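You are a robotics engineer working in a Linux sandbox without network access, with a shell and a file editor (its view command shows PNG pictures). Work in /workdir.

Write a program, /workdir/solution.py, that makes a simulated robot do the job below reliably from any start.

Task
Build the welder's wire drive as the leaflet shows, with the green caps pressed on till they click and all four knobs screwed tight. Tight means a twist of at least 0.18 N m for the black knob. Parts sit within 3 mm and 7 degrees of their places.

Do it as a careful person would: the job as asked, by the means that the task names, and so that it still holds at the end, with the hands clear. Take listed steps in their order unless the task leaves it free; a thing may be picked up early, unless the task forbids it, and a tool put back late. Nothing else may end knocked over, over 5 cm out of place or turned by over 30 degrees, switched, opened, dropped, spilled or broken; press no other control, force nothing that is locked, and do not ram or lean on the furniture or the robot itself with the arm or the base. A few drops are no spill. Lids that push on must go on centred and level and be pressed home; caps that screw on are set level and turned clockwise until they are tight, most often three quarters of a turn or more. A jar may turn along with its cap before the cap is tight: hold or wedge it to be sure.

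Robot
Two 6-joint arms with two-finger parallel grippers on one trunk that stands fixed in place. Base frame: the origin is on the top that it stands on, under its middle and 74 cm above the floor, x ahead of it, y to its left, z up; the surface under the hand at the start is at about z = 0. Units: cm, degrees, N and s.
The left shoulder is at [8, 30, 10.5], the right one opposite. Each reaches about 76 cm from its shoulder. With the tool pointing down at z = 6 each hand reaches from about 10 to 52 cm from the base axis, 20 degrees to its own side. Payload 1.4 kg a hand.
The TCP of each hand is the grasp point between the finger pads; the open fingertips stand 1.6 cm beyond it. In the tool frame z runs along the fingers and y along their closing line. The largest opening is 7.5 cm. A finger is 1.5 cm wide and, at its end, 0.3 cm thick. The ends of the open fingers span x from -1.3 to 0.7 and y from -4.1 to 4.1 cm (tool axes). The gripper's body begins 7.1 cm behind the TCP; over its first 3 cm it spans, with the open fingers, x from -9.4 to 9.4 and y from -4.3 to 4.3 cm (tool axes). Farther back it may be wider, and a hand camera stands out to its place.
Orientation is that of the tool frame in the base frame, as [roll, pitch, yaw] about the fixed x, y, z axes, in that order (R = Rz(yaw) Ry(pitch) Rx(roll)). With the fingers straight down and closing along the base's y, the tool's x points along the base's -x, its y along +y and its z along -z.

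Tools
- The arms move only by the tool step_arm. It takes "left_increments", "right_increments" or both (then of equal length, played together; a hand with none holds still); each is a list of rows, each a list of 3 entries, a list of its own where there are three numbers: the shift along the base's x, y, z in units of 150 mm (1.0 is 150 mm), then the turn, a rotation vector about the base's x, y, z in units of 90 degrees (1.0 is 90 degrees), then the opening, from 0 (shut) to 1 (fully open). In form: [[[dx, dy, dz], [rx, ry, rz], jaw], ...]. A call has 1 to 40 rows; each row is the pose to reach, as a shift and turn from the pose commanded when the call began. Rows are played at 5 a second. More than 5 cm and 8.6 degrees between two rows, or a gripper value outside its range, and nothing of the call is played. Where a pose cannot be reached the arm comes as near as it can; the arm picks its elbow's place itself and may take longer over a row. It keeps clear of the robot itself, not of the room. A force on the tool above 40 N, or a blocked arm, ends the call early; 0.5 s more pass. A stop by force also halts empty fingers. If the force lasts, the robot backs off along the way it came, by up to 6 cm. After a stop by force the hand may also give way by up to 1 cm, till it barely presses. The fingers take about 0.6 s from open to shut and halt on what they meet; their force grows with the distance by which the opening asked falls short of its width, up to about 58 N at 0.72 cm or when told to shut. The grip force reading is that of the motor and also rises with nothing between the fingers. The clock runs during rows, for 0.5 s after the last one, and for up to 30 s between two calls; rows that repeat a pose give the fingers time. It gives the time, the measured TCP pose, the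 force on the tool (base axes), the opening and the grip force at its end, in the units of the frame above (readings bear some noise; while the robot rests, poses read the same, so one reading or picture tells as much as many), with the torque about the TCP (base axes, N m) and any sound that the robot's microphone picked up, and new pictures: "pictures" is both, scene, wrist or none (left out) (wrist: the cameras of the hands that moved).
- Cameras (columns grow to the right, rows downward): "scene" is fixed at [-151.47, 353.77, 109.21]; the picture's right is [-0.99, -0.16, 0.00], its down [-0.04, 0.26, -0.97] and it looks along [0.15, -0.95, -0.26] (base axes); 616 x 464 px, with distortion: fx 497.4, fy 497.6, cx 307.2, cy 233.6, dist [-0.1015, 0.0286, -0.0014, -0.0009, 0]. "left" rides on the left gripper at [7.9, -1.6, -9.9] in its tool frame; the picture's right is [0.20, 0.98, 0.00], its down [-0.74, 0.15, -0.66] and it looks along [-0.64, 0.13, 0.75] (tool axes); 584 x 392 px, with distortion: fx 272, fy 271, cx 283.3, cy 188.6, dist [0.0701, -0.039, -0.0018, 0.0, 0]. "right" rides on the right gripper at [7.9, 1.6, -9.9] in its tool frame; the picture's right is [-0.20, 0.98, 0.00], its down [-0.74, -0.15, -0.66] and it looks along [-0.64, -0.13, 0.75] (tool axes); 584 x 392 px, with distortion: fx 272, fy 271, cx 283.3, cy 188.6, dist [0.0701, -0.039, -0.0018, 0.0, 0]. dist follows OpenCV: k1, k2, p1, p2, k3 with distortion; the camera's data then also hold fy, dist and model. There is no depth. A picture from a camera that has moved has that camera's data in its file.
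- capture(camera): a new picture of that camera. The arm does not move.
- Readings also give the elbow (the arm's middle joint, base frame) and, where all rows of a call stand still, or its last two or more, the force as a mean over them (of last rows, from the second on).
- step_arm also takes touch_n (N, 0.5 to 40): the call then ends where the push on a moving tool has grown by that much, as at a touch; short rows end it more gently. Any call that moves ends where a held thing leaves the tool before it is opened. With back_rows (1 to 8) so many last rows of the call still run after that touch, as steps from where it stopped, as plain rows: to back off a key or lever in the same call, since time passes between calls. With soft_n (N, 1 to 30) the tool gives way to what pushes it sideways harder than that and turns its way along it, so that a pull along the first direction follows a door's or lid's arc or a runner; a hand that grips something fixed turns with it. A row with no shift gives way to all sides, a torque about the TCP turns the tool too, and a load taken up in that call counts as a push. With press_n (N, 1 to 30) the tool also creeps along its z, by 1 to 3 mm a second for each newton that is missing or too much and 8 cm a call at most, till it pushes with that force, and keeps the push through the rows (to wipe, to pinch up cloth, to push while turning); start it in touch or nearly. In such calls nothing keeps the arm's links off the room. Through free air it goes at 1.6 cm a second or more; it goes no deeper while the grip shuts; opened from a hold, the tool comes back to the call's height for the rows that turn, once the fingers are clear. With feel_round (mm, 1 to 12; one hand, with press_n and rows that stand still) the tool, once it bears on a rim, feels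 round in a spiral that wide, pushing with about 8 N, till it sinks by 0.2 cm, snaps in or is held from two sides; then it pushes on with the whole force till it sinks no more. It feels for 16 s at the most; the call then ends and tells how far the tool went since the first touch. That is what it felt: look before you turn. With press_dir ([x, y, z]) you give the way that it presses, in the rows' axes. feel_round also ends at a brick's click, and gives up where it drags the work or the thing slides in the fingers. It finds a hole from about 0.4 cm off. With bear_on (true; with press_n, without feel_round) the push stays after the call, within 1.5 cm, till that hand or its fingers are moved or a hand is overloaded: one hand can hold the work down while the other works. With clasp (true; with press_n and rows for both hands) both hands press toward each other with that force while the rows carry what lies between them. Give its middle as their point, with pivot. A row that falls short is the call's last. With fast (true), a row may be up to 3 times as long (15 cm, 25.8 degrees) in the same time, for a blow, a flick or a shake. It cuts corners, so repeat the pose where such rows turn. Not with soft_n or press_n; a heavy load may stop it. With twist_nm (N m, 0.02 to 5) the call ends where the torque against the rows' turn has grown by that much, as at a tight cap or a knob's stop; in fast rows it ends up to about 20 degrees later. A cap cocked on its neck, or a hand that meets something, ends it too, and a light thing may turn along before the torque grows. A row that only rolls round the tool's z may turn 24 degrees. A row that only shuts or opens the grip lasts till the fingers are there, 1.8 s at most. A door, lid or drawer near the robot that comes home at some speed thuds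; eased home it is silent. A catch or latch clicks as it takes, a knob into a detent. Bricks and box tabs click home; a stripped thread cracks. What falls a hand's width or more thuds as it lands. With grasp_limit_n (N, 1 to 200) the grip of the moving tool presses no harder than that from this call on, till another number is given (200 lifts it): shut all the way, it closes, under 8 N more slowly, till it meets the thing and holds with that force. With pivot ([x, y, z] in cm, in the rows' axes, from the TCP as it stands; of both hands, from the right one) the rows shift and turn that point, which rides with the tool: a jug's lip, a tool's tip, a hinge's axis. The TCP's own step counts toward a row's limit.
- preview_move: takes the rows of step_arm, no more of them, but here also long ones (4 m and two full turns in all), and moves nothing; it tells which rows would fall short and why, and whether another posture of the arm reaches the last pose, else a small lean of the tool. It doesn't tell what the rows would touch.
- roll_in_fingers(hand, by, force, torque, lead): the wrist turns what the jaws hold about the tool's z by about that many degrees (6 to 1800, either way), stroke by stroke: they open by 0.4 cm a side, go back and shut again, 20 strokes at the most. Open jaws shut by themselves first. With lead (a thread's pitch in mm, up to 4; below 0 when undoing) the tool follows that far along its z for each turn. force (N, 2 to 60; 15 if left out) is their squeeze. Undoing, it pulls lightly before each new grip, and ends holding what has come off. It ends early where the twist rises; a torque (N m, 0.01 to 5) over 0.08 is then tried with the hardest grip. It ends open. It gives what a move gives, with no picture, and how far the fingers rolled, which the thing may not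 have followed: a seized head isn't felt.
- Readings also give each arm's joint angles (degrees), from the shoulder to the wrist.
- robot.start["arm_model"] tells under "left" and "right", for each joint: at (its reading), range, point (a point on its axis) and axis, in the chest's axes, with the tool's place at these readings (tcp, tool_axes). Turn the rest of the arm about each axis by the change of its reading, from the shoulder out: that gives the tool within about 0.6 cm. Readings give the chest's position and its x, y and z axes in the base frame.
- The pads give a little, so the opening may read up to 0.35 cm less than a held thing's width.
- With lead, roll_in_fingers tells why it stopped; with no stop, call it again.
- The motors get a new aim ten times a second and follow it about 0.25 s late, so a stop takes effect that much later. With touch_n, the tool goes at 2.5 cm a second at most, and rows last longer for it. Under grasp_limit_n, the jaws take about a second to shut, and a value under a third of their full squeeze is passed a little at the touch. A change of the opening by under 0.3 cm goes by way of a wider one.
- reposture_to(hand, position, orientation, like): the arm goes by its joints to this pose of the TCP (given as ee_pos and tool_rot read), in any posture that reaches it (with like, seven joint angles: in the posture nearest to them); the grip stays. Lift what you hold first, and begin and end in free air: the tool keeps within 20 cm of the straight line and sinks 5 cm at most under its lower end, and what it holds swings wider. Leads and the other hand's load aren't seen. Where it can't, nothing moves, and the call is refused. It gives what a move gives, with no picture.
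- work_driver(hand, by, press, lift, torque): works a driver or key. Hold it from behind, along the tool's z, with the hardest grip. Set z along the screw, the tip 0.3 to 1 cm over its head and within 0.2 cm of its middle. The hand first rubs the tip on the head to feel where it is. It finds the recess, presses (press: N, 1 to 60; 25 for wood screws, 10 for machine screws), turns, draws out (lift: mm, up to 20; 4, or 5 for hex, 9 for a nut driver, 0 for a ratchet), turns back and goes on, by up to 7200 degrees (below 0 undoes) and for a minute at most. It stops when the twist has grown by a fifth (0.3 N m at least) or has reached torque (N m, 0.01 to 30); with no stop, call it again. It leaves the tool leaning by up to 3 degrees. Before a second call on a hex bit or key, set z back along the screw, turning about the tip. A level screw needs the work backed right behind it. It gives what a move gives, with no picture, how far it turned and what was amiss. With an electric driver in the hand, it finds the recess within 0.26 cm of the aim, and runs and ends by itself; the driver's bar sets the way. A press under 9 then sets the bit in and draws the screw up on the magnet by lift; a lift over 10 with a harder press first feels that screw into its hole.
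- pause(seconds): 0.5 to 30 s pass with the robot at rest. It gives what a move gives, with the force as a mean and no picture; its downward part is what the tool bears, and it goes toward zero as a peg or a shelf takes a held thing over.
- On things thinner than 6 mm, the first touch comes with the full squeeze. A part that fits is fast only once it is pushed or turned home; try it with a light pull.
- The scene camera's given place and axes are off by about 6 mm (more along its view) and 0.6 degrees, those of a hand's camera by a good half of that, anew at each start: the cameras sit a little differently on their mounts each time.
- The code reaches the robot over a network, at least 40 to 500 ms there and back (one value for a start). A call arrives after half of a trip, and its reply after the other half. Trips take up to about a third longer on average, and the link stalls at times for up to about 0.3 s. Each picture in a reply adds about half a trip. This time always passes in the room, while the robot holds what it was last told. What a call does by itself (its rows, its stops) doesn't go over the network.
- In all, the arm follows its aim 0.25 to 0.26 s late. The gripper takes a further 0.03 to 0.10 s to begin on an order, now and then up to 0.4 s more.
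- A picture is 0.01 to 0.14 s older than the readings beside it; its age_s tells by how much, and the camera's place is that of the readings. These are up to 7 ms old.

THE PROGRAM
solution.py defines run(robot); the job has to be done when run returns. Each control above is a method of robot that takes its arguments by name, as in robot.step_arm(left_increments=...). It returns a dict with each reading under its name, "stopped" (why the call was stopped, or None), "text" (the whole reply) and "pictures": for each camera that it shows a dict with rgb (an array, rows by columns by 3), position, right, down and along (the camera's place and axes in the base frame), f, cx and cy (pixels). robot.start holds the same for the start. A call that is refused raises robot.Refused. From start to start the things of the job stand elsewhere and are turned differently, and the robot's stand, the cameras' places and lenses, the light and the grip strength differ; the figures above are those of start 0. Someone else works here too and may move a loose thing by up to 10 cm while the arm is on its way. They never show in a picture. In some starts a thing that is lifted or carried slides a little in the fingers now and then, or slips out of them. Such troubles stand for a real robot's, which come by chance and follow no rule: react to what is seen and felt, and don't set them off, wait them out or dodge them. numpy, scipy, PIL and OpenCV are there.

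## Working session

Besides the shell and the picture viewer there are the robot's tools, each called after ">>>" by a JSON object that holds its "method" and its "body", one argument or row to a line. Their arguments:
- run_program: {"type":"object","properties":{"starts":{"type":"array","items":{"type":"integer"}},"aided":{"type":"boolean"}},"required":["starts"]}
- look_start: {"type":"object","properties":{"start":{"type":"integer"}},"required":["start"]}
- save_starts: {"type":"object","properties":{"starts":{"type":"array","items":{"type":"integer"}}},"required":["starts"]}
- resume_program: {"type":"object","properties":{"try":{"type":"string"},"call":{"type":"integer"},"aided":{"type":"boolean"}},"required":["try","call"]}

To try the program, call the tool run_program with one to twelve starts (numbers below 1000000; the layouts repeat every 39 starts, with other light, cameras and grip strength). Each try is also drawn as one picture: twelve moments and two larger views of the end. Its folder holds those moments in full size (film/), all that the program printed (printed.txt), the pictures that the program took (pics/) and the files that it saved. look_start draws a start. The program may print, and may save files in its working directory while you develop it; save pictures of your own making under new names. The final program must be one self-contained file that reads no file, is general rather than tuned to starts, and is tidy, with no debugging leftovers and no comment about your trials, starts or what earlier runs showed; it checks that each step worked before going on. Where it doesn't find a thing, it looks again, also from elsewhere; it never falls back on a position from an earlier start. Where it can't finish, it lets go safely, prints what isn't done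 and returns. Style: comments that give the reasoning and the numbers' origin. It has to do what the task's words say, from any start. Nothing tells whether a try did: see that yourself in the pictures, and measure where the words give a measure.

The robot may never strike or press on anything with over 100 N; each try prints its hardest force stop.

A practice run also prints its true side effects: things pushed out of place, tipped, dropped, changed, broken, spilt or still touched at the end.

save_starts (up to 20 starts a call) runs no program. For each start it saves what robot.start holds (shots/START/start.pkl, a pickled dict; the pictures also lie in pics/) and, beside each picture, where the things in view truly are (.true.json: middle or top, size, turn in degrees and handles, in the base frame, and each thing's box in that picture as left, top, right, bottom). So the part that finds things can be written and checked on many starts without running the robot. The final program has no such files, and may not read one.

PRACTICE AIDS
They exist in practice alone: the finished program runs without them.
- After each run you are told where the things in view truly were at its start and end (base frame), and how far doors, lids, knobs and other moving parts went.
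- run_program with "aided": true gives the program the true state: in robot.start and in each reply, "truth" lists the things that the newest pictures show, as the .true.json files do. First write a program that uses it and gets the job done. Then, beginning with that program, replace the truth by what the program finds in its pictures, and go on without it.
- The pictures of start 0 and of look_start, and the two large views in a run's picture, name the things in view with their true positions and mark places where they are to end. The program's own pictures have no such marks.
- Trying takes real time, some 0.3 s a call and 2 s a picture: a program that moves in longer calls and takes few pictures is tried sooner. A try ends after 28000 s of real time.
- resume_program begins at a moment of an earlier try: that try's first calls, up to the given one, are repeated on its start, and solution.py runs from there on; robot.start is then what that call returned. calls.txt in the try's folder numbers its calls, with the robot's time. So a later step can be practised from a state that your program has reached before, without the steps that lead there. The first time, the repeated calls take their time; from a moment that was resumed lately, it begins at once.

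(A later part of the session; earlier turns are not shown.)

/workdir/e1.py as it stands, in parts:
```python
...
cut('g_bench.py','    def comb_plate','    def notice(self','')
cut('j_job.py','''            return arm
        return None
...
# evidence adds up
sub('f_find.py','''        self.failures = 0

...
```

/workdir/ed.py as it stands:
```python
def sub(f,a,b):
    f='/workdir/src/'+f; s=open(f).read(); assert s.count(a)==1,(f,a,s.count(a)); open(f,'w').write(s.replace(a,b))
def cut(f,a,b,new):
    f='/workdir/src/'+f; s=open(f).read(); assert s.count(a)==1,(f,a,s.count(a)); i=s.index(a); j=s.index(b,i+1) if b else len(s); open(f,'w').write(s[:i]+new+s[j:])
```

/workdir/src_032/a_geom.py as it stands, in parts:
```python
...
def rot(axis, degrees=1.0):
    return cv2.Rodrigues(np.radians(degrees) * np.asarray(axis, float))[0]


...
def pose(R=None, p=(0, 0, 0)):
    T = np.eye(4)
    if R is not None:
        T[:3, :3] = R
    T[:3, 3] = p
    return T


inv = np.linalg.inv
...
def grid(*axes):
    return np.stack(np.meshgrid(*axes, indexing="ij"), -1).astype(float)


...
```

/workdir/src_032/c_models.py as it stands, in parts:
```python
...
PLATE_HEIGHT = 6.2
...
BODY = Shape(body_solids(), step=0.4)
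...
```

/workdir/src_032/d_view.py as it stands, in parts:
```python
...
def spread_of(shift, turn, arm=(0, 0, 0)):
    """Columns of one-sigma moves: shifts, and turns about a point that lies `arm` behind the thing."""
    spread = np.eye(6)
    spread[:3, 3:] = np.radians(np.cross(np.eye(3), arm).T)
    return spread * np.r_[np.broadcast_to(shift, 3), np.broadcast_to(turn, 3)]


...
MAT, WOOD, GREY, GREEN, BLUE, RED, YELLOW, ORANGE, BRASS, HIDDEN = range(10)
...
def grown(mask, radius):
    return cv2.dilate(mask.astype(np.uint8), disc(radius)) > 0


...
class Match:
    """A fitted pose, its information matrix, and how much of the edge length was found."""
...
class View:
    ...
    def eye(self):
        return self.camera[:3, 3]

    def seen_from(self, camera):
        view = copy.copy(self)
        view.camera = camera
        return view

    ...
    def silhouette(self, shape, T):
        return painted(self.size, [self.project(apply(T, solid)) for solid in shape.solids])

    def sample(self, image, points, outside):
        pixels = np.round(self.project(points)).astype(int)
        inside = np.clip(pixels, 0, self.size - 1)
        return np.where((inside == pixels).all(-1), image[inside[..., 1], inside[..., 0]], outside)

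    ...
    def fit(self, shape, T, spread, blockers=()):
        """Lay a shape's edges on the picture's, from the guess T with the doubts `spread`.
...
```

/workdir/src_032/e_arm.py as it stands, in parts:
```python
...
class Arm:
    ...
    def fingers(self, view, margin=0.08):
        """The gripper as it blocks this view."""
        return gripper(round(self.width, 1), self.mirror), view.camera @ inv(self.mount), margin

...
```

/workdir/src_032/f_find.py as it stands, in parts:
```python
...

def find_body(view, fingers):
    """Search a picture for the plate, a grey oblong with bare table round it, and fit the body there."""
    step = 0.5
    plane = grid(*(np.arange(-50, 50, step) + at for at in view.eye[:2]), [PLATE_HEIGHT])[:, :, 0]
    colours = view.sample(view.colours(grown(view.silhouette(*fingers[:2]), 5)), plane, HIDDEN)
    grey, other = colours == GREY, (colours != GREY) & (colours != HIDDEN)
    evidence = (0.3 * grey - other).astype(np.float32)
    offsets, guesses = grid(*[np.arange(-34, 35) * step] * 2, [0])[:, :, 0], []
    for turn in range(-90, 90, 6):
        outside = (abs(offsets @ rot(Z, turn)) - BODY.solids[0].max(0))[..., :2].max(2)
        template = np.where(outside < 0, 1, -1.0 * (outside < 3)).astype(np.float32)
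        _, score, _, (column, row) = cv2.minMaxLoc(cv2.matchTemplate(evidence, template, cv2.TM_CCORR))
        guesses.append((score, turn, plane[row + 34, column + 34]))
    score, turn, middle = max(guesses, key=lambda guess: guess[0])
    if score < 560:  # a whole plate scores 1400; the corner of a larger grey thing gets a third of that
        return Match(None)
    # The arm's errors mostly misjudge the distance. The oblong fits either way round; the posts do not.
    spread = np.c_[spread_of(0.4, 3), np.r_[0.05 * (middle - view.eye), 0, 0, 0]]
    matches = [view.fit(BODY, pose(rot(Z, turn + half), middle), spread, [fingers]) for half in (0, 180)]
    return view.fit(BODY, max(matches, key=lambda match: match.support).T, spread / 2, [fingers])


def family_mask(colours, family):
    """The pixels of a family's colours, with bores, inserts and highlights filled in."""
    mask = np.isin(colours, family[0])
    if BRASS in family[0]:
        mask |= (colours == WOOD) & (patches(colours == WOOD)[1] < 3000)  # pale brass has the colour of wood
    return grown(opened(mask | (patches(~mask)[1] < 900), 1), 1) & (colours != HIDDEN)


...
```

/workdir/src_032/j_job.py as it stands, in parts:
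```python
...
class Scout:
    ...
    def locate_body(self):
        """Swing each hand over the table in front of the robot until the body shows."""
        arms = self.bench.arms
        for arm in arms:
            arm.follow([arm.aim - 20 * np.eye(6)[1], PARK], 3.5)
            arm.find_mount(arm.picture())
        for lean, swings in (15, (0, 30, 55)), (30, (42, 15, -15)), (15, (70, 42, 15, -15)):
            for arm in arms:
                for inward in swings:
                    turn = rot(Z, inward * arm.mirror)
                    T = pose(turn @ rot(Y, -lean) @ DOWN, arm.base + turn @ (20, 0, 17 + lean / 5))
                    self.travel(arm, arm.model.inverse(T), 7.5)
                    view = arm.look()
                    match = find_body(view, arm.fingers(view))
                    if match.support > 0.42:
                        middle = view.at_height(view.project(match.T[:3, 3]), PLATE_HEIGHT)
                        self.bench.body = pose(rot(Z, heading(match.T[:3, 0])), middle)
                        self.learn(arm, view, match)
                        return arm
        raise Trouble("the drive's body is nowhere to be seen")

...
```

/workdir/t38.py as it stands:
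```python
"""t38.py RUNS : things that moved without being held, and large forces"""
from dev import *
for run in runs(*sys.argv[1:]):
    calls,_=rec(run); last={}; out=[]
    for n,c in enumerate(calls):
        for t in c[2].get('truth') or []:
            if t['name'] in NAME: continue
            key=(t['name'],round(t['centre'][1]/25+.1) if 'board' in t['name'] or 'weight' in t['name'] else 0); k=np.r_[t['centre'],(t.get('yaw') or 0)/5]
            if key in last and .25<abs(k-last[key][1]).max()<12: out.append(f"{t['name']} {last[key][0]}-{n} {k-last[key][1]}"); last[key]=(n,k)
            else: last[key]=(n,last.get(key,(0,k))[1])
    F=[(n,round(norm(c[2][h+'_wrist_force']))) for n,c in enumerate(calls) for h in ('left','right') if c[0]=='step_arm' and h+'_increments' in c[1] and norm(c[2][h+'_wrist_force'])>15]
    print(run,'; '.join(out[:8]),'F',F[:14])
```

>>> {"method": "run_program", "body": {
  "starts": [16,17,20,21,22,25,26,27,28,29,30,31],
  "aided": true
}}

```text
start 16: the program ran to its end; ended at 1729 s after 1057 calls; force stops 0; side effects: none; picture: runs/032_start16/film.png
truly, at the start (base frame, cm): white drive gear middle [18.0, -15.5, 0.6], turned -83.0 degrees; grooved steel roller middle [25.4, 1.5, 1.5], turned -17.0 degrees; blue pressure arm middle [17.4, 9.0, 2.1], turned -161.0 degrees; red tensioner middle [36.8, 7.9, 1.9], turned 39.0 degrees; black pressure roller middle [48.1, 7.9, 1.5], turned 105.0 degrees; yellow wire guide middle [16.4, -6.2, 1.4], turned 23.0 degrees; white drive gear middle [34.6, -30.8, 1.5], turned -8.0 degrees; grooved steel roller middle [21.0, -50.3, 1.4], turned -124.0 degrees; blue pressure arm middle [31.7, -40.5, 2.6], turned 155.0 degrees; red tensioner middle [51.4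, -49.2, 1.3], turned -81.0 degrees; black pressure roller middle [39.5, -41.6, 1.5], turned 11.0 degrees; brass pinion middle [24.1, 24.7, 1.2], turned -53.0 degrees; orange middle guide middle [46.9, -15.4, 1.4], turned 12.0 degrees; green axle cap middle [38.9, 13.0, 1.6], turned 176.0 degrees; black knob middle [58.8, 12.4, 0.9], turned 15.0 degrees; black knob middle [26.1, 14.8, 1.8], turned 6.0 degrees
truly, at the end (base frame, cm): white drive gear middle [29.4, -11.4, 6.8], turned -60.0 degrees; grooved steel roller middle [29.3, -18.6, 8.0], turned -54.0 degrees; blue pressure arm middle [34.4, -9.0, 7.9], turned -120.0 degrees; red tensioner middle [36.9, -18.6, 7.2], turned -91.0 degrees; black pressure roller middle [33.0, -11.5, 8.0], turned 174.0 degrees; yellow wire guide middle [31.2, -7.4, 7.6], turned -90.0 degrees; white drive gear middle [29.3, -18.5, 6.8], turned -30.0 degrees; grooved steel roller middle [29.3, -11.5, 8.0], turned 33.0 degrees; blue pressure arm middle [34.4, -21.0, 7.9], turned 119.0 degrees; red tensioner middle [36.8, -11.4, 7.2], turned -89.0 degrees; black pressure roller middle [33.0, -18.4, 8.0], turned 27.0 degrees; yellow wire guide middle [31.2, -22.6, 7.6], turned 90.0 degrees; brass pinion middle [26.8, -15.1, 7.4], turned 150.0 degrees; orange middle guide middle [31.2, -15.0, 7.6], turned 89.0 degrees; green axle cap middle [32.9, -11.5, 9.4], turned 169.0 degrees; black knob middle [29.3, -11.4, 9.6], turned -74.0 degrees
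ALL DONE

start 17: the program ran to its end; ended at 2018 s after 1257 calls; force stops 0; side effects: none; picture: runs/032_start17/film.png
truly, at the start (base frame, cm): white drive gear middle [36.8, 21.6, 1.5], turned 156.0 degrees; blue pressure arm middle [49.2, 8.6, 1.7], turned 55.0 degrees; red tensioner middle [40.8, 36.9, 1.0], turned -20.0 degrees; yellow wire guide middle [48.0, -6.0, 1.4], turned 95.0 degrees; white drive gear middle [39.0, -33.4, 1.5], turned -134.0 degrees; blue pressure arm middle [44.2, -22.6, 2.6], turned -59.0 degrees; red tensioner middle [45.3, -41.5, 1.9], turned 105.0 degrees; black pressure roller middle [35.5, -20.5, 1.5], turned 172.0 degrees; brass pinion middle [49.1, 29.7, 1.9], turned 42.0 degrees; green axle cap middle [45.3, 35.8, 0.7], turned 165.0 degrees; black knob middle [32.1, 36.0, 0.9], turned 25.0 degrees; black knob middle [49.0, -13.1, 0.9], turned -171.0 degrees; black knob middle [48.5, -37.1, 1.8], turned -29.0 degrees; drive parts board middle [35.1, -30.5, 0.5], turned -94.0 degrees; drive parts board middle [34.5, 20.0, 0.5], turned -90.0 degrees; contact tip box middle [53.5, 50.0, 1.4], turned -90.0 degrees
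truly, at the end (base frame, cm): white drive gear middle [29.2, -1.4, 6.8], turned 90.0 degrees; grooved steel roller middle [29.3, -1.3, 8.0], turned 3.0 degrees; blue pressure arm middle [34.2, 1.1, 7.9], turned -126.0 degrees; red tensioner middle [36.8, -1.4, 7.2], turned -89.0 degrees; black pressure roller middle [32.6, -1.2, 8.0], turned -121.0 degrees; yellow wire guide middle [31.2, 2.6, 7.6], turned -89.0 degrees; brass pinion middle [26.8, -5.0, 7.4], turned -87.0 degrees; orange middle guide middle [31.2, -5.0, 7.6], turned 90.0 degrees; green axle cap middle [32.5, -1.3, 9.4], turned 85.0 degrees; black knob middle [29.3, -1.4, 9.6], turned 0.0 degrees; black knob middle [35.7, 3.2, 9.5], turned 163.0 degrees; drive parts board middle [35.1, -30.5, 0.5], turned -94.0 degrees; drive parts board middle [34.5, 20.0, 0.5], turned -90.0 degrees
truly, parts that move: brown carton back top flap turns from 90 (shut) to 0 (open) degrees: 0 at the start, 0 to 0 on the way, 0 at the end; brown carton back wall turns from 90 (shut) to 0 (open) degrees: 178 at the start, 178 to 178 on the way, 178 at the end; brown carton left top flap turns from 90 (shut) to 0 (open) degrees: 0 at the start, 0 to 0 on the way, 0 at the end; brown carton left wall turns from 90 (shut) to 0 (open) degrees: 2 at the start, 2 to 2 on the way, 2 at the end; brown carton back bottom flap turns from 90 (shut) to 0 (open) degrees: 0 at the start, 0 to 0 on the way, 0 at the end; brown carton front bottom flap turns from 90 (shut) to 0 (open) degrees: 0 at the start, 0 to 0 on the way, 0 at the end; brown carton left bottom flap turns from 90 (shut) to 0 (open) degrees: 0 at the start, 0 to 0 on the way, 0 at the end
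ALL DONE

start 20: the program ran to its end; ended at 1840 s after 1168 calls; force stops 0; side effects: none; picture: runs/032_start20/film.png
truly, at the start (base frame, cm): grooved steel roller middle [37.3, -16.1, 1.5], turned 21.0 degrees; blue pressure arm middle [48.1, -26.4, 1.7], turned 135.0 degrees; black pressure roller middle [45.1, -10.7, 1.5], turned 43.0 degrees; blue pressure arm middle [39.1, -53.2, 2.6], turned 23.0 degrees; brass pinion middle [41.8, 6.0, 1.2], turned -87.0 degrees; green axle cap middle [51.9, -60.5, 0.7], turned -135.0 degrees; black knob middle [48.4, -33.2, 0.9], turned -130.0 degrees; wire drive body middle [33.5, -35.0, 4.9], turned -90.0 degrees; contact tip box middle [53.5, 20.0, 1.4], turned -90.0 degrees; orange spatter blanket middle [24.5, 38.9, 2.3], its own corners [[22.6, 40.0, 0.1], [19.7, 25.6, 2.7], [24.0, 37.9, 6.7], [31.9, 54.5, 0.6]], 24% lying open; leaflet middle [62.5, -35.0, 13.3], turned -90.0 degrees; drive parts board middle [34.4, -9.6, 0.5], turned -87.0 degrees; gas nozzle box middle [61.5, 20.0, 1.8], turned -90.0 degrees; blanket weight middle [32.4, 58.5, 2.3], turned -90.0 degrees; drive roller box middle [69.5, 20.0, 1.6], turned -90.0 degrees; drive parts board middle [34.5, -60.0, 0.5], turned -90.0 degrees
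truly, at the end (base frame, cm): wire drive body middle [33.5, -35.0, 4.9], turned -90.0 degrees; orange spatter blanket middle [24.5, 38.9, 2.3], its own corners [[22.6, 40.0, 0.1], [19.7, 25.6, 2.7], [24.0, 37.9, 6.7], [31.9, 54.5, 0.6]], 24% lying open
truly, parts that move: brown carton back bottom flap turns from 90 (shut) to 0 (open) degrees: 0 at the start, 0 to 0 on the way, 0 at the end
ALL DONE

start 21: the program ran to its end; ended at 1818 s after 965 calls; force stops 0; side effects: none; picture: runs/032_start21/film.png
truly, at the start (base frame, cm): white drive gear middle [30.8, 38.0, 1.5], turned -37.0 degrees; blue pressure arm middle [50.9, 32.1, 2.1], turned 119.0 degrees; red tensioner middle [47.4, 19.3, 1.9], turned -48.0 degrees; yellow wire guide middle [40.2, 20.3, 2.3], turned 88.0 degrees; white drive gear middle [19.3, 7.2, 0.6], turned -173.0 degrees; grooved steel roller middle [33.8, -33.0, 0.6], turned 173.0 degrees; blue pressure arm middle [32.3, -20.4, 2.6], turned -174.0 degrees; black pressure roller middle [44.9, -31.3, 1.2], turned 170.0 degrees; orange middle guide middle [36.9, -27.5, 2.3], turned 178.0 degrees; black knob middle [46.4, 13.2, 0.9], turned -24.0 degrees; drive parts board middle [34.5, 30.0, 0.5], turned -90.0 degrees; drive parts board middle [36.3, -19.4, 0.5], turned -92.0 degrees; red tape gun middle [50.9, -45.0, 2.9], turned 0.0 degrees; wire drive body middle [33.5, 5.0, 4.9], turned -90.0 degrees; leaflet middle [62.5, 5.0, 13.3], turned -90.0 degrees; contact tip box middle [53.5, 60.0, 1.4], turned -90.0 degrees
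truly, at the end (base frame, cm): white drive gear middle [29.2, 8.6, 6.8], turned -165.0 degrees; grooved steel roller middle [29.3, 8.5, 8.0], turned 24.0 degrees; blue pressure arm middle [34.4, 11.0, 7.9], turned -120.0 degrees; red tensioner middle [36.8, 8.6, 7.2], turned -89.0 degrees; black pressure roller middle [33.0, 8.5, 8.0], turned -147.0 degrees; yellow wire guide middle [31.2, 12.7, 7.6], turned -90.0 degrees; brass pinion middle [26.7, 5.0, 7.4], turned -144.0 degrees; orange middle guide middle [31.2, 5.0, 7.6], turned -90.0 degrees; green axle cap middle [32.9, 8.5, 9.4], turned 134.0 degrees; black knob middle [35.7, 13.2, 9.5], turned 143.0 degrees; black knob middle [29.3, 8.6, 9.6], turned -29.0 degrees; drive parts board middle [34.5, 30.0, 0.5], turned -90.0 degrees; drive parts board middle [36.3, -19.4, 0.5], turned -92.0 degrees
ALL DONE

start 22: the program ran to its end; ended at 1959 s after 1202 calls; force stops 0; side effects: none; picture: runs/032_start22/film.png
truly, at the start (base frame, cm): white drive gear middle [37.3, 35.1, 0.6], turned -82.0 degrees; grooved steel roller middle [40.4, 26.2, 1.5], turned 117.0 degrees; blue pressure arm middle [50.5, 35.9, 1.7], turned -41.0 degrees; red tensioner middle [16.6, 30.4, 1.0], turned -156.0 degrees; black pressure roller middle [46.6, 17.0, 1.5], turned 29.0 degrees; blue pressure arm middle [44.4, -44.9, 1.7], turned 14.0 degrees; black pressure roller middle [48.9, -16.0, 0.6], turned -106.0 degrees; yellow wire guide middle [53.4, -37.3, 1.4], turned 139.0 degrees; brass pinion middle [33.2, 22.4, 2.1], turned -116.0 degrees; green axle cap middle [37.2, 14.4, 1.6], turned -32.0 degrees; black knob middle [34.5, -40.9, 1.8], turned 75.0 degrees; drive parts board middle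 [34.5, -30.0, 0.5], turned -90.0 degrees; drive parts board middle [34.5, 20.0, 0.5], turned -90.0 degrees; contact tip box middle [53.5, 50.0, 1.4], turned -90.0 degrees; wire drive body middle [33.5, -5.0, 4.9], turned -90.0 degrees; red tape gun middle [50.9, -55.0, 2.9], turned 0.0 degrees
truly, at the end (base frame, cm): white drive gear middle [29.3, -1.4, 6.8], turned 74.0 degrees; grooved steel roller middle [29.3, -1.4, 8.0], turned 29.0 degrees; blue pressure arm middle [34.4, 1.0, 7.9], turned -120.0 degrees; black pressure roller middle [33.0, -1.6, 8.0], turned 31.0 degrees; yellow wire guide middle [31.2, 2.6, 7.6], turned -90.0 degrees; red tensioner middle [36.9, -1.4, 7.2], turned -90.0 degrees; brass pinion middle [26.8, -4.9, 7.4], turned -138.0 degrees; green axle cap middle [32.9, -1.5, 9.4], turned -16.0 degrees; black knob middle [29.3, -1.4, 9.6], turned 150.0 degrees; black knob middle [35.7, 3.2, 9.5], turned 96.0 degrees; drive parts board middle [34.5, -30.0, 0.5], turned -90.0 degrees; drive parts board middle [34.5, 20.0, 0.5], turned -90.0 degrees
truly, parts that move: brown carton back wall turns from 90 (shut) to 0 (open) degrees: 178 at the start, 178 to 178 on the way, 178 at the end
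ALL DONE

start 25: the program ran to its end; ended at 1867 s after 1047 calls; force stops 0; side effects: none; picture: runs/032_start25/film.png
truly, at the start (base frame, cm): blue pressure arm middle [47.5, 31.6, 2.6], turned 176.0 degrees; red tensioner middle [39.0, 27.8, 1.9], turned 174.0 degrees; yellow wire guide middle [46.2, 43.0, 0.6], turned 2.0 degrees; blue pressure arm middle [24.4, -34.6, 1.7], turned 14.0 degrees; red tensioner middle [35.1, -34.3, 1.0], turned 70.0 degrees; brass pinion middle [38.4, 39.3, 2.1], turned -81.0 degrees; green axle cap middle [52.4, 36.3, 0.7], turned 26.0 degrees; black knob middle [42.6, -21.7, 1.8], turned 8.0 degrees; black knob middle [35.5, -22.3, 1.8], turned -49.0 degrees; drive parts board middle [34.5, 30.0, 0.5], turned -90.0 degrees; drive parts board middle [34.5, -20.0, 0.5], turned -90.0 degrees; red tape gun middle [50.9, -45.0, 2.9], turned 0.0 degrees; wire drive body middle [33.5, 5.0, 4.9], turned -90.0 degrees; leaflet middle [62.7, 6.9, 13.3], turned -92.0 degrees; contact tip box middle [53.5, 60.0, 1.4], turned -90.0 degrees; gas nozzle box middle [61.5, 60.0, 1.8], turned -90.0 degrees
truly, at the end (base frame, cm): grooved steel roller middle [29.3, 8.6, 8.0], turned -69.0 degrees; black pressure roller middle [33.0, 8.5, 8.0], turned -178.0 degrees; yellow wire guide middle [31.2, 12.6, 7.6], turned -89.0 degrees; white drive gear middle [29.3, 8.6, 6.8], turned 44.0 degrees; blue pressure arm middle [34.3, 10.9, 7.9], turned -120.0 degrees; red tensioner middle [36.9, 8.6, 7.2], turned -89.0 degrees; brass pinion middle [26.8, 5.0, 7.4], turned -135.0 degrees; orange middle guide middle [31.2, 5.0, 7.6], turned -90.0 degrees; green axle cap middle [32.9, 8.4, 9.4], turned -9.0 degrees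; black knob middle [35.7, 13.2, 9.5], turned 151.0 degrees; black knob middle [29.3, 8.6, 9.6], turned 63.0 degrees; drive parts board middle [34.5, -20.0, 0.5], turned -90.0 degrees; drive parts board middle [34.5, 30.0, 0.5], turned -90.0 degrees
truly, parts that move: brown carton left bottom flap turns from 90 (shut) to 0 (open) degrees: 0 at the start, 0 to 0 on the way, 0 at the end; brown carton back bottom flap turns from 90 (shut) to 0 (open) degrees: 0 at the start, 0 to 0 on the way, 0 at the end; brown carton back wall turns from 90 (shut) to 0 (open) degrees: 178 at the start, 178 to 178 on the way, 178 at the end; brown carton left wall turns from 90 (shut) to 0 (open) degrees: 2 at the start, 2 to 2 on the way, 2 at the end
ALL DONE

start 26: the program ran to its end; ended at 2348 s after 1322 calls; force stops 0; side effects: none; picture: runs/032_start26/film.png
truly, at the start (base frame, cm): white drive gear middle [24.0, 26.6, 0.6], turned 117.0 degrees; grooved steel roller middle [52.2, 18.0, 0.6], turned 100.0 degrees; white drive gear middle [22.9, -52.9, 1.1], turned 63.0 degrees; grooved steel roller middle [34.1, -42.3, 1.5], turned -116.0 degrees; blue pressure arm middle [44.0, -42.8, 2.6], turned 167.0 degrees; black pressure roller middle [32.9, -34.4, 1.5], turned 140.0 degrees; yellow wire guide middle [51.4, -52.1, 1.4], turned -130.0 degrees; orange middle guide middle [36.2, -52.9, 0.6], turned 3.0 degrees; black knob middle [44.4, 6.3, 1.8], turned -136.0 degrees; green axle cap middle [31.0, -49.6, 1.6], turned -135.0 degrees; black knob middle [21.2, -45.5, 1.8], turned -12.0 degrees; drive parts board middle [34.5, -40.0, 0.5], turned -90.0 degrees; contact tip box middle [53.5, 40.0, 1.4], turned -90.0 degrees; drive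 parts board middle [34.5, 10.0, 0.5], turned -90.0 degrees; gas nozzle box middle [61.5, 40.0, 1.8], turned -90.0 degrees; wire drive body middle [33.5, -15.0, 4.9], turned -90.0 degrees
truly, at the end (base frame, cm): grooved steel roller middle [29.4, -11.4, 8.0], turned 148.0 degrees; blue pressure arm middle [34.4, -21.0, 7.9], turned 119.0 degrees; red tensioner middle [36.8, -11.4, 7.2], turned -90.0 degrees; yellow wire guide middle [31.2, -22.6, 7.6], turned 88.0 degrees; white drive gear middle [29.3, -11.3, 6.8], turned -150.0 degrees; blue pressure arm middle [34.3, -9.0, 7.9], turned -122.0 degrees; red tensioner middle [36.8, -18.6, 7.2], turned -90.0 degrees; black pressure roller middle [33.0, -18.5, 8.0], turned 156.0 degrees; yellow wire guide middle [31.2, -7.4, 7.6], turned -91.0 degrees; green axle cap middle [47.6, -10.3, 0.7], turned 82.0 degrees; wire drive body middle [33.5, -15.0, 4.9], turned -90.0 degrees; drive parts board middle [34.5, -40.0, 0.5], turned -90.0 degrees
truly, parts that move: brown carton left wall turns from 90 (shut) to 0 (open) degrees: 2 at the start, 2 to 2 on the way, 2 at the end; brown carton left bottom flap turns from 90 (shut) to 0 (open) degrees: 0 at the start, 0 to 0 on the way, 0 at the end; brown carton back wall turns from 90 (shut) to 0 (open) degrees: 178 at the start, 178 to 178 on the way, 178 at the end; brown carton back bottom flap turns from 90 (shut) to 0 (open) degrees: 0 at the start, 0 to 0 on the way, 0 at the end
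EXC the roller gives too much trouble

start 27: the program ran to its end; ended at 2190 s after 1094 calls; force stops 0; side effects: none; picture: runs/032_start27/film.png
truly, at the start (base frame, cm): white drive gear middle [36.9, 33.6, 1.5], turned -76.0 degrees; blue pressure arm middle [25.8, 46.8, 1.7], turned -1.0 degrees; black pressure roller middle [44.1, 29.1, 1.5], turned 141.0 degrees; yellow wire guide middle [50.6, 22.1, 0.6], turned 68.0 degrees; blue pressure arm middle [51.1, -21.2, 1.7], turned 63.0 degrees; red tensioner middle [46.1, -13.6, 1.9], turned 83.0 degrees; orange middle guide middle [45.0, -30.9, 2.3], turned -102.0 degrees; green axle cap middle [54.2, 30.9, 0.7], turned -94.0 degrees; black knob middle [48.6, 8.2, 0.9], turned 112.0 degrees; black knob middle [42.1, -7.2, 1.3], turned 175.0 degrees; drive parts board middle [34.5, 30.0, 0.5], turned -90.0 degrees; drive parts board middle [34.5, -20.0, 0.5], turned -90.0 degrees; red tape gun middle [50.9, -45.0, 2.9], turned 0.0 degrees; wire drive body middle [33.5, 5.0, 4.9], turned -90.0 degrees; leaflet middle [62.5, 5.0, 13.3], turned -90.0 degrees; contact tip box middle [53.5, 60.0, 1.4], turned -90.0 degrees
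truly, at the end (base frame, cm): black knob middle [35.7, -3.2, 9.5], turned -174.0 degrees; drive parts board middle [34.5, -20.0, 0.5], turned -90.0 degrees; drive parts board middle [34.4, 30.0, 0.5], turned -90.0 degrees; red tape gun middle [50.9, -45.0, 2.9], turned 0.0 degrees
truly, parts that move: brown carton left top flap turns from 90 (shut) to 0 (open) degrees: 0 at the start, 0 to 0 on the way, 0 at the end; brown carton left wall turns from 90 (shut) to 0 (open) degrees: 2 at the start, 2 to 2 on the way, 2 at the end; brown carton back top flap turns from 90 (shut) to 0 (open) degrees: 0 at the start, 0 to 0 on the way, 0 at the end; brown carton left bottom flap turns from 90 (shut) to 0 (open) degrees: 0 at the start, 0 to 0 on the way, 0 at the end
ALL DONE

start 28: the program ran to its end; ended at 1727 s after 1037 calls; force stops 0; side effects: none; picture: runs/032_start28/film.png
truly, at the start (base frame, cm): white drive gear middle [12.7, -1.5, 0.6], turned -32.0 degrees; grooved steel roller middle [42.5, 27.1, 0.6], turned -102.0 degrees; blue pressure arm middle [24.5, 3.1, 2.6], turned 110.0 degrees; yellow wire guide middle [35.1, 24.3, 0.6], turned 144.0 degrees; white drive gear middle [30.0, -54.5, 0.6], turned -159.0 degrees; grooved steel roller middle [29.0, -35.3, 1.5], turned -179.0 degrees; blue pressure arm middle [37.1, -45.4, 2.6], turned 57.0 degrees; red tensioner middle [52.2, -46.1, 1.0], turned -96.0 degrees; black pressure roller middle [44.3, -50.9, 1.5], turned 178.0 degrees; yellow wire guide middle [31.6, -28.0, 1.4], turned -176.0 degrees; brass pinion middle [59.1, 13.9, 1.2], turned -77.0 degrees; black knob middle [48.2, -17.3, 0.9], turned -41.0 degrees; drive parts board middle [34.5, -40.0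, 0.5], turned -90.0 degrees; contact tip box middle [53.5, 40.0, 1.4], turned -90.0 degrees; drive parts board middle [34.5, 10.0, 0.5], turned -90.0 degrees; gas nozzle box middle [61.5, 40.0, 1.8], turned -90.0 degrees
truly, at the end (base frame, cm): grooved steel roller middle [29.4, -11.4, 8.0], turned 62.0 degrees; blue pressure arm middle [34.4, -9.0, 7.9], turned -119.0 degrees; red tensioner middle [36.9, -11.4, 7.2], turned -90.0 degrees; black pressure roller middle [33.0, -18.5, 8.0], turned -93.0 degrees; yellow wire guide middle [31.2, -7.4, 7.6], turned -88.0 degrees; white drive gear middle [29.3, -11.3, 6.8], turned -30.0 degrees; black pressure roller middle [33.0, -11.5, 8.0], turned -138.0 degrees; black knob middle [29.3, -11.4, 9.6], turned 120.0 degrees; black knob middle [29.3, -18.6, 9.6], turned 30.0 degrees; wire drive body middle [33.5, -15.0, 4.9], turned -90.0 degrees; drive parts board middle [34.5, -40.0, 0.5], turned -90.0 degrees; drive parts board middle [34.5, 10.0, 0.5], turned -90.0 degrees
truly, parts that move: brown carton back bottom flap turns from 90 (shut) to 0 (open) degrees: 0 at the start, 0 to 0 on the way, 0 at the end; brown carton left bottom flap turns from 90 (shut) to 0 (open) degrees: 0 at the start, 0 to 0 on the way, 0 at the end
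ALL DONE

start 29: the program ran to its end; ended at 1356 s after 800 calls; force stops 0; side effects: none; picture: runs/032_start29/film.png
truly, at the start (base frame, cm): white drive gear middle [17.9, -51.1, 0.6], turned -66.0 degrees; grooved steel roller middle [19.3, -9.5, 1.1], turned -79.0 degrees; blue pressure arm middle [37.1, -19.1, 2.6], turned -131.0 degrees; red tensioner middle [50.7, -27.9, 0.8], turned -114.0 degrees; black pressure roller middle [55.1, -12.5, 0.6], turned -9.0 degrees; yellow wire guide middle [36.8, -4.3, 1.4], turned -153.0 degrees; grooved steel roller middle [39.0, -76.6, 1.5], turned -13.0 degrees; blue pressure arm middle [10.1, -73.7, 1.7], turned 162.0 degrees; red tensioner middle [38.4, -71.3, 1.9], turned 73.0 degrees; black pressure roller middle [46.2, -62.4, 1.5], turned 142.0 degrees; yellow wire guide middle [41.9, -61.0, 2.3], turned 72.0 degrees; brass pinion middle [11.2, -14.9, 1.2], turned -174.0 degrees; orange middle guide middle [32.5, -78.3, 2.3], turned -95.0 degrees; green axle cap middle [18.4, -22.5, 0.7], turned 64.0 degrees; black knob middle [37.8, -26.3, 1.8], turned -62.0 degrees; black knob middle [44.4, -4.3, 0.9], turned 119.0 degrees
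truly, at the end (base frame, cm): white drive gear middle [29.3, -41.3, 6.8], turned 180.0 degrees; grooved steel roller middle [29.3, -41.4, 8.0], turned 147.0 degrees; blue pressure arm middle [34.4, -51.1, 7.9], turned 122.0 degrees; red tensioner middle [36.9, -48.6, 7.2], turned -90.0 degrees; black pressure roller middle [32.9, -48.6, 8.0], turned -35.0 degrees; yellow wire guide middle [31.2, -52.6, 7.6], turned 91.0 degrees; white drive gear middle [29.4, -48.6, 6.8], turned -179.0 degrees; grooved steel roller middle [29.3, -48.5, 8.0], turned 34.0 degrees; blue pressure arm middle [34.4, -39.0, 7.9], turned -119.0 degrees; red tensioner middle [36.9, -41.4, 7.2], turned -90.0 degrees; black pressure roller middle [33.0, -41.6, 8.0], turned 151.0 degrees; yellow wire guide middle [31.2, -37.4, 7.6], turned -89.0 degrees; brass pinion middle [26.8, -45.0, 7.4], turned 135.0 degrees; orange middle guide middle [31.2, -45.0, 7.6], turned -90.0 degrees; green axle cap middle [33.0, -41.5, 9.4], turned 68.0 degrees; black knob middle [37.8, -26.3, 1.8], turned -62.0 degrees
EXC dev limit

start 30: the program ran to its end; ended at 78 s after 50 calls; force stops 0; side effects: none; picture: runs/032_start30/film.png
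truly, at the start (base frame, cm): white drive gear middle [24.6, -12.8, 1.5], turned 151.0 degrees; yellow wire guide middle [51.0, -1.5, 0.6], turned 76.0 degrees; white drive gear middle [38.1, -72.2, 1.2], turned 175.0 degrees; grooved steel roller middle [51.7, -66.4, 0.6], turned 31.0 degrees; blue pressure arm middle [11.7, -64.7, 1.7], turned 73.0 degrees; red tensioner middle [13.2, -56.4, 1.0], turned -74.0 degrees; black pressure roller middle [36.4, -58.4, 1.5], turned -163.0 degrees; yellow wire guide middle [19.1, -40.4, 1.4], turned -25.0 degrees; orange middle guide middle [35.6, -54.0, 2.3], turned -162.0 degrees; green axle cap middle [11.5, -39.8, 0.7], turned 28.0 degrees; black knob middle [46.1, -63.2, 1.8], turned 77.0 degrees; black knob middle [41.5, -50.9, 1.8], turned 14.0 degrees; contact tip box middle [53.5, 20.0, 1.4], turned -90.0 degrees; orange spatter blanket middle [24.5, 38.9, 2.3], its own corners [[22.6, 40.0, 0.1], [19.7, 25.6, 2.7], [24.0, 37.9, 6.7], [31.9, 54.5, 0.6]], 24% lying open; drive parts board middle [34.5, -60.0, 0.5], turned -90.0 degrees; gas nozzle box middle [61.5, 20.0, 1.8], turned -90.0 degrees
truly, at the end (base frame, cm): white drive gear middle [24.6, -12.8, 1.5], turned 151.0 degrees; blue pressure arm middle [11.7, -64.7, 1.7], turned 73.0 degrees; orange spatter blanket middle [24.5, 38.9, 2.3], its own corners [[22.6, 40.0, 0.1], [19.7, 25.6, 2.7], [24.0, 37.9, 6.7], [31.9, 54.5, 0.6]], 24% lying open; wire drive body middle [33.5, -35.0, 4.9], turned -90.0 degrees
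EXC the drive's body is nowhere to be seen

start 31: the program ran to its end; ended at 1303 s after 473 calls; force stops 0; side effects: none; picture: runs/032_start31/film.png
truly, at the start (base frame, cm): grooved steel roller middle [39.2, 36.9, 0.6], turned -168.0 degrees; red tensioner middle [50.7, 33.9, 1.0], turned 50.0 degrees; yellow wire guide middle [38.1, 28.4, 2.3], turned 81.0 degrees; grooved steel roller middle [47.3, -11.6, 0.6], turned 71.0 degrees; blue pressure arm middle [41.3, -22.9, 2.6], turned 46.0 degrees; red tensioner middle [38.9, -40.6, 1.9], turned -55.0 degrees; black pressure roller middle [49.4, -23.7, 1.2], turned 74.0 degrees; orange middle guide middle [51.6, -30.1, 1.4], turned -91.0 degrees; green axle cap middle [44.7, 32.4, 0.7], turned -79.0 degrees; black knob middle [40.5, 10.9, 1.8], turned 28.0 degrees; black knob middle [44.9, -38.4, 1.8], turned 178.0 degrees; black knob middle [52.0, -35.6, 0.9], turned -40.0 degrees; drive parts board middle [34.5, -30.0, 0.5], turned -90.0 degrees; drive parts board middle [34.5, 20.0, 0.5], turned -90.0 degrees; contact tip box middle [53.5, 50.0, 1.4], turned -90.0 degrees; wire drive body middle [33.5, -5.0, 4.9], turned -90.0 degrees
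truly, at the end (base frame, cm): white drive gear middle [15.7, -10.7, 0.6], turned 57.0 degrees; blue pressure arm middle [22.6, 11.3, 2.6], turned 13.0 degrees; red tensioner middle [50.7, 33.9, 1.0], turned 50.0 degrees; yellow wire guide middle [38.1, 28.4, 2.3], turned 81.0 degrees; brass pinion middle [58.4, 16.5, 1.9], turned -28.0 degrees; green axle cap middle [44.7, 32.4, 0.7], turned -79.0 degrees; black knob middle [40.5, 10.9, 1.8], turned 28.0 degrees; drive parts board middle [34.5, -30.0, 0.5], turned -90.0 degrees; drive parts board middle [34.5, 20.0, 0.5], turned -90.0 degrees
truly, parts that move: brown carton back top flap turns from 90 (shut) to 0 (open) degrees: 0 at the start, 0 to 0 on the way, 0 at the end; brown carton left top flap turns from 90 (shut) to 0 (open) degrees: 0 at the start, 0 to 0 on the way, 0 at the end; brown carton left bottom flap turns from 90 (shut) to 0 (open) degrees: 0 at the start, 0 to 0 on the way, 0 at the end; brown carton back bottom flap turns from 90 (shut) to 0 (open) degrees: 0 at the start, 0 to 0 on the way, 0 at the end; brown carton back wall turns from 90 (shut) to 0 (open) degrees: 178 at the start, 178 to 178 on the way, 178 at the end; brown carton left wall turns from 90 (shut) to 0 (open) degrees: 2 at the start, 2 to 2 on the way, 2 at the end
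EXC the pinion gives too much trouble
```

```bash
cd /workdir; cat tr.sh; ./tr.sh '032*' | cut -c1-900; python t38.py '032*' 2>&1 | cut -c1-220
```

```text
#!/bin/sh
for f in runs/$1/log.txt; do echo "== $f" | sed 's/runs.//;s/.log.txt//' | tr '\n' ' '; grep -E "TROUBLE|BODY MOVED|LOST|COCKED| comb " $f | grep -v "if s.last" | awk '{n=$1; $1=$2=$3=""; sub(/TROUBLE /,""); gsub(/ the /," "); gsub(/^ +/,""); s=substr($0,1,52); if(s==p){c++} else {if(c>1)printf "x%d",c; printf " | %s:%s",n,s; c=1}; p=s} END{if(c>1)printf "x%d",c; print ""}'; done
== 032_start16  | 118:right arm was stopped on its way: stopped in row 9 ( | 119:LOST gear [ 26.03 -12.54 13.12] | 123:gear is not where it was | 437:body does not show as it should | 876:knob does not get tight
== 032_start17  | 60:pinion is not where it was | 305:tensioner does not go in
== 032_start20  | 38:pinion is not where it was | 193:right arm was stopped on its way: stopped in row 11  | 194:LOST arm [ 29.96 -25.87 14.87] | 196:there is no way to take armx3
== 032_start21 
== 032_start22  | 47:pinion is not where it was
== 032_start25  | 166:arm is not in fingers as it should be | 167:LOST arm [ 24.55 -31.78 5.85] | 242:tensioner is not where it was | 367:fingers missed yellow
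== 032_start26  | 307:yellow does not get down to table | 367:yellow cannot be put down | 411:LOST yellow [ 33.9 -42.78 12.47] | 649:roller is not where it was | 754:no roller can be foundx3 | 997:there is no way to take rollerx4
== 032_start27  | 270:fingers missed yellowx2
== 032_start28  | 68:pinion is not where it was
== 032_start29  | 109:gear is not where it was | 189:no gear can be foundx2 | 679:there is no way to take capx14
== 032_start30 
== 032_start31  | 76:right arm was stopped on its way: stopped in row 9 ( | 77:LOST pinion [30.83 -2.01 14.68] | 178:no pinion can be foundx4
032_start16  F []
032_start17  F []
032_start20 blanket weight 1-1 [-7.3  0.8  0.   0. ]; blanket weight 1-1 [-7.2 -0.8  0.   0. ]; blanket weight 2-2 [7.2 0.8 0.  0. ]; blanket weight 2-2 [-7.2 -0.8  0.   0. ] F []
032_start21  F []
032_start22  F []
032_start25 blanket weight 72-72 [7.2 0.8 0.  0. ]; blanket weight 72-72 [ 7.3 -0.8  0.   0. ]; blanket weight 73-73 [-7.3  0.8  0.   0. ]; blanket weight 73-73 [ 7.3 -0.8  0.   0. ] F []
032_start26 blanket weight 737-737 [-7.3  0.8  0.   0. ]; blanket weight 737-763 [-7.2 -0.8  0.   0. ]; blanket weight 763-763 [7.2 0.8 0.  0. ]; blanket weight 763-763 [ 7.3 -0.8  0.   0. ]; blanket weight 802-802 [-7.3
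032_start27  F []
032_start28  F []
032_start29  F []
032_start30 blanket weight 2-2 [-7.3  0.8  0.   0. ]; blanket weight 2-2 [-7.2 -0.8  0.   0. ]; blanket weight 12-12 [7.2 0.8 0.  0. ]; blanket weight 12-12 [-7.2 -0.8  0.   0. ]; blanket weight 13-13 [7.2 0.8 0.  0. ]; 
032_start31 blanket weight 52-52 [-7.3  0.8  0.   0. ]; blanket weight 52-52 [-7.2 -0.8  0.   0. ]; blanket weight 337-337 [7.2 0.8 0.  0. ]; blanket weight 337-337 [-7.2 -0.8  0.   0. ]; blanket weight 338-338 [7.2 0.8 
```

View /workdir/pics/m.png

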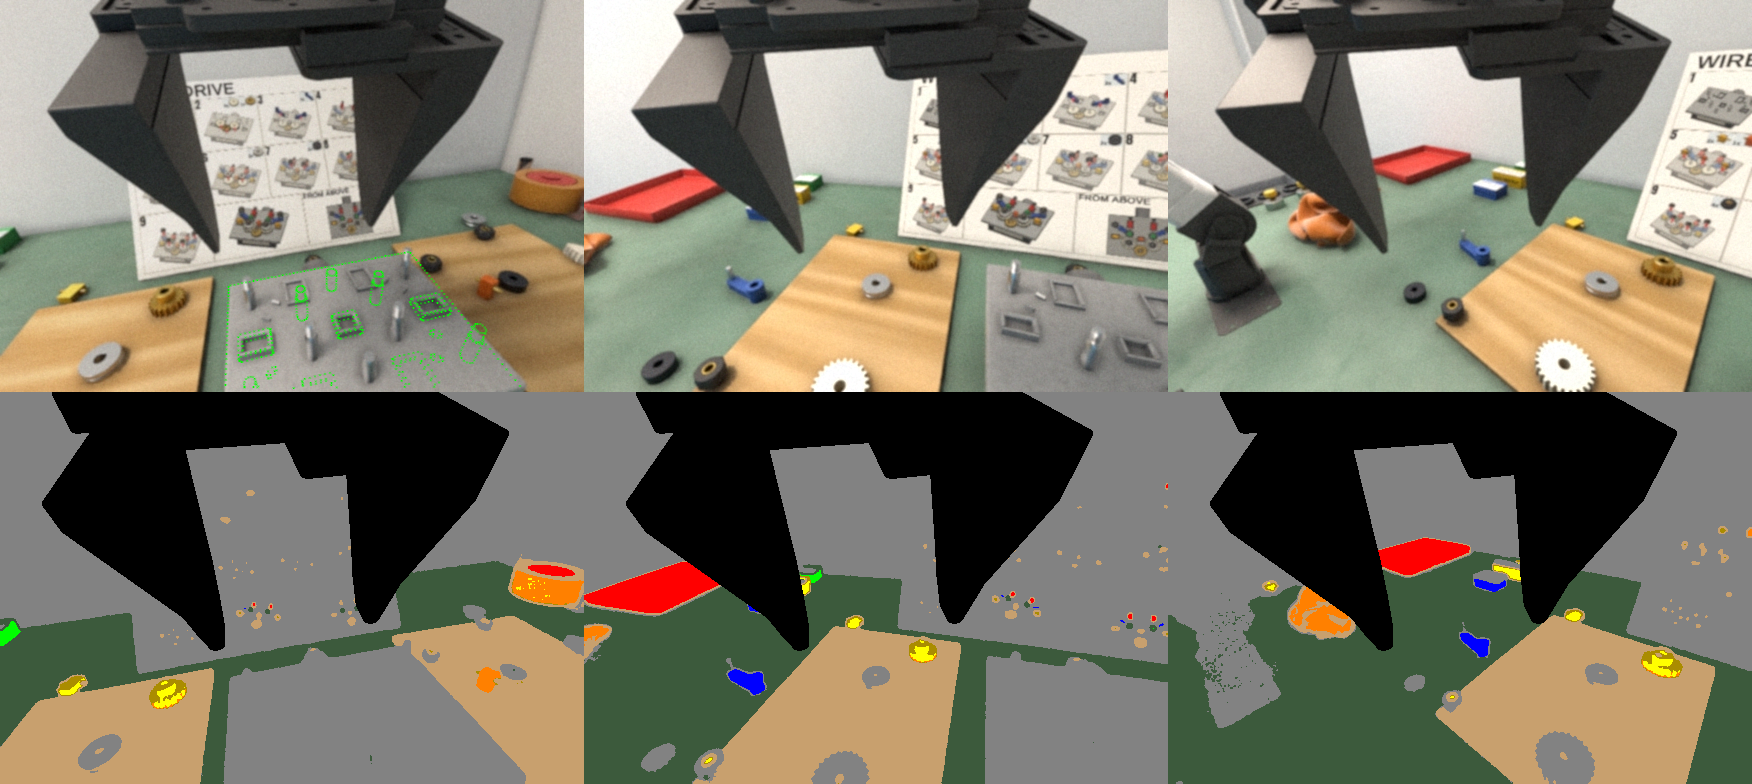

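```bash
cd /workdir && python - <<'E'
from ed import *
cut('f_find.py',"def find_body(","def family_mask",'''def find_plate(view, colours):
    """The pose of the plate, a grey oblong with bare table round it, both ways round. Empty if there is none."""
    step = 0.5
    plane = grid(*(np.arange(-50, 50, step) + at for at in view.eye[:2]), [PLATE_HEIGHT])[:, :, 0]
    colours = view.sample(colours, plane, HIDDEN)
    evidence = np.select([colours == GREY, colours != HIDDEN], [0.3, -1]).astype(np.float32)
    offsets, guesses = grid(*[np.arange(-34, 35) * step] * 2, [0])[:, :, 0], []
    for turn in range(-90, 90, 6):
        outside = (abs(offsets @ rot(Z, turn)) - BODY.solids[0].max(0))[..., :2].max(2)
        template = np.where(outside < 0, 1, -1.0 * (outside < 3)).astype(np.float32)
        _, score, _, (column, row) = cv2.minMaxLoc(cv2.matchTemplate(evidence, template, cv2.TM_CCORR))
        guesses.append((score, turn, plane[row + 34, column + 34]))
    score, turn, middle = max(guesses, key=lambda guess: guess[0])
    # A whole plate scores 1400; the corner of a larger grey thing gets a third of that.
    return [pose(rot(Z, turn + half), middle) for half in (0, 180) if score > 520]


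def find_body(view, fingers):
    """Search a picture for the body. If that fails, the camera may look some degrees higher or lower than is known."""
    colours, best = view.colours(grown(view.silhouette(*fingers[:2]), 5)), Match(None)
    for pitch in 0, 5, -5, 10, -10:
        pitched = view.seen_from(view.camera @ pose(rot(X, pitch)))
        for T in find_plate(pitched, colours) if best.support < 0.45 else []:
            T = view.camera @ inv(pitched.camera) @ T
            spread = np.c_[spread_of(0.4, 3), np.r_[0.05 * (T[:3, 3] - view.eye), 0, 0, 0]]  # its distance is least sure
            match = view.fit(BODY, view.fit(BODY, T, spread, [fingers]).T, spread / 2, [fingers])
            best = max(best, match, key=lambda match: match.support)
    return best


''')
sub('j_job.py',"for lean, swings in (15, (0, 30, 55)), (30, (42, 15, -15)), (15, (70, 42, 15, -15)):","for lean, swings in (15, (0, 30, 55)), (0, (42, 15, -15)), (30, (42, 15, -15)), (8, (70, 50, 25, 0, -30)):")
sub('j_job.py',"""                    if match.support > 0.42:
                        middle""","""                    if match.support > 0.38:
                        middle""")
E
sed -i "s/src\[src.index('def find_body')/src[src.index('def find_plate')/; s/.replace('    if score < 560','    S.append(score)\\\\n    if score < 560')/.replace('    # A whole','    S.append(int(score))\\\\n    # A whole')/" t59.py; time python t59.py 032_start30 30; sed -n 100,209p src/d_view.py
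```

```text
6 right [744, 605, 861, 521, 850] 0.410564869247223
8 right [484, 450, 514, 400, 644] 0.23098310357445848
10 right [313, 358, 322, 404, 318] 0.0
13 left [350, 316, 314, 318, 313] 0.0
15 left [346, 389, 339, 330, 318] 0.0
17 left [318, 356, 321, 523, 321] 0.2686134822432197
20 right [377, 464, 307, 481, 314] 0.0
22 right [556, 528, 449, 472, 499] 0.21330289666942184
24 right [481, 432, 411, 387, 487] 0.0
27 left [312, 450, 305, 457, 310] 0.0
29 left [314, 507, 318, 514, 320] 0.0
    def scale(self, point):
        """Pixels to a cm at that point."""
        return self.focal[0] / max((point - self.eye) @ self.camera[:3, 2], 1.0)

    def across(self, one, other):
        """How far apart two points are across the line of sight, which a picture tells to a millimetre."""
        return norm(np.cross(one - other, unit(other - self.eye)))

    def at_height(self, pixel, z):
        ray = self.rays(pixel)
        return self.eye + ray * (z - self.eye[2]) / min(ray[2], -0.01)

    def distort(self, flat):
        k1, k2, p1, p2, k3 = self.lens
        x, y = flat[..., 0], flat[..., 1]
        r2 = np.minimum(x * x + y * y, 2.0)  # beyond the picture's corners the series folds back
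        scale = 1 + r2 * (k1 + r2 * (k2 + r2 * k3))
        return np.stack([x * scale + 2 * p1 * x * y + p2 * (r2 + 2 * x * x),
                         y * scale + 2 * p2 * x * y + p1 * (r2 + 2 * y * y)], -1)

    def project(self, points):
        local = (points - self.eye) @ self.camera[:3, :3]
        flat = np.clip(local[..., :2] / np.maximum(local[..., 2:], 1e-3), -5, 5)
        return self.distort(flat) * self.focal + self.centre

    def rays(self, pixels):
        flat = seen = (np.asarray(pixels, float) - self.centre) / self.focal
        for _ in range(4):
            flat = flat + seen - self.distort(flat)
        return unit(np.concatenate([flat, np.ones_like(flat[..., :1])], -1)) @ self.camera[:3, :3].T

    def shows(self, points, blockers=(), border=3):
        """Which points lie in the picture and behind none of the (shape, pose, margin) blockers."""
        pixels = self.project(points)
        shown = ((pixels > border) & (pixels < self.size - 1 - border)).all(1)
        for shape, T, margin in blockers:
            back = inv(T)
            shown[shown] = ~shape.hides(apply(back, points[shown]), apply(back, self.eye), margin)
        return shown

    def outline(self, shape, T, blockers):
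        """The visible edge samples: their points, pixels, normals and lengths in pixels."""
        points, strokes = shape.edges_from(apply(inv(T), self.eye))
        points, strokes = apply(T, points), strokes @ T[:3, :3].T
        shown = self.shows(points, blockers)
        pixels = self.project(points[shown])
        along = self.project(points[shown] + strokes[shown]) - pixels
        return points[shown], pixels, unit(along)[:, ::-1] * [1, -1], np.linalg.norm(along, axis=1)

    def crossings(self, pixels, normals, reach):
        """Offsets and strengths (0 to 1) of the clearest edges that cross each search line."""
        offsets = np.arange(-reach - 0.5, reach + 0.6, 0.5)
        grid = (pixels[:, None] + normals[:, None] * offsets[:, None]).astype(np.float32)
        dx, dy = (cv2.remap(slope, grid, None, cv2.INTER_CUBIC) for slope in self.slopes)
        nx, ny = normals.T.astype(np.float32)[:, :, None, None]
        across = np.linalg.norm(dx * nx + dy * ny, axis=2)
        along = np.linalg.norm(dx * ny - dy * nx, axis=2)[:, 1:-1]
        before, here, after = across[:, :-2], across[:, 1:-1], across[:, 2:]
        # An edge counts by how far it stands out of the grain and of the shading at that brightness.
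        bright = cv2.remap(self.rgb, grid, None, cv2.INTER_LINEAR).mean(2)[:, 1:-1]
        clear = np.maximum(here - along - self.grain, 0) * ((here > before) & (here >= after))
        strength = clear / (clear + 1.5 + self.grain + 0.05 * bright)
        exact = offsets[1:-1] + 0.25 * (after - before) / np.maximum(2 * here - before - after, 1e-6)
        best = np.argsort(-strength, axis=1)[:, :min(2 + int(reach / 3), 7)]
        return np.take_along_axis(exact, best, 1), np.take_along_axis(strength, best, 1)

    def fit(self, shape, T, spread, blockers=()):
        """Lay a shape's edges on the picture's, from the guess T with the doubts `spread`.

        The first round searches the whole range of doubt from many random starts; later rounds
        only polish. Each sample is drawn softly to the edges near it, so gaps and clutter do no harm.
        """
        about = apply(T, shape.middle)
        count = spread.shape[1]
        state = np.zeros(count)
        for first in (True, False, False):
            change = spread @ state
            points, pixels, normals, lengths = self.outline(shape, moved(T, change, about), blockers)
            if len(points) < 8:
                return Match(T)
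            push = np.stack([np.sum((self.project(points + 0.01 * axis) - pixels) * normals, 1) * 100
                             for axis in (X, Y, Z)], 1)
            effect = np.hstack([push, np.radians(np.cross(points - about - change[:3], push))])
            lever = effect @ spread
            reach = np.clip(2.5 * np.median(np.linalg.norm(lever, axis=1)) + 2, 3, 30) if first else 3
            offsets, strengths = self.crossings(pixels, normals, reach)
            weights = lengths / 5  # errors along an edge are alike over about five pixels

            def pull(steps, blur):
                misses = (offsets - (steps @ lever.T)[..., None]).astype(np.float32)
                return strengths * np.exp(-np.minimum(0.5 * (misses / np.float32(blur)) ** 2, 30))

            def merit(steps, blur):
                return np.log(0.15 + pull(steps, blur).max(2)) @ weights - 0.5 * np.sum((state + steps) ** 2, 1)

            steps, blur = np.zeros((1, count)), max(reach / 7, 1.0)
            if reach > 3:
                steps = np.vstack([steps, np.random.default_rng(0).normal(size=(int(30 * reach), count))])
                steps = steps[np.argsort(-merit(steps, blur))[:int(reach)]]
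            for blur in np.geomspace(blur, 0.7, 9 if first else 4):
                shares = pull(steps, blur)
                shares *= (weights / (0.15 + shares.sum(2)))[..., None] / blur ** 2
                stiffness = (lever.T * shares.sum(2)[:, None]) @ lever + np.eye(count)
                force = np.sum(shares * offsets, 2) @ lever - state
                steps = np.linalg.solve(stiffness, force[..., None])[..., 0]
            best = np.argmax(merit(steps, 0.8))
            state = state + steps[best]
        found = pull(steps[best][None], 1.0)[0].max(1)
        return Match(moved(T, spread @ state, about), (effect.T * shares[best].sum(1)) @ effect,
                     float(found @ lengths / lengths.sum()), float(lengths.sum()))
real	0m7.368s
user	0m7.153s
sys	0m0.187s
```

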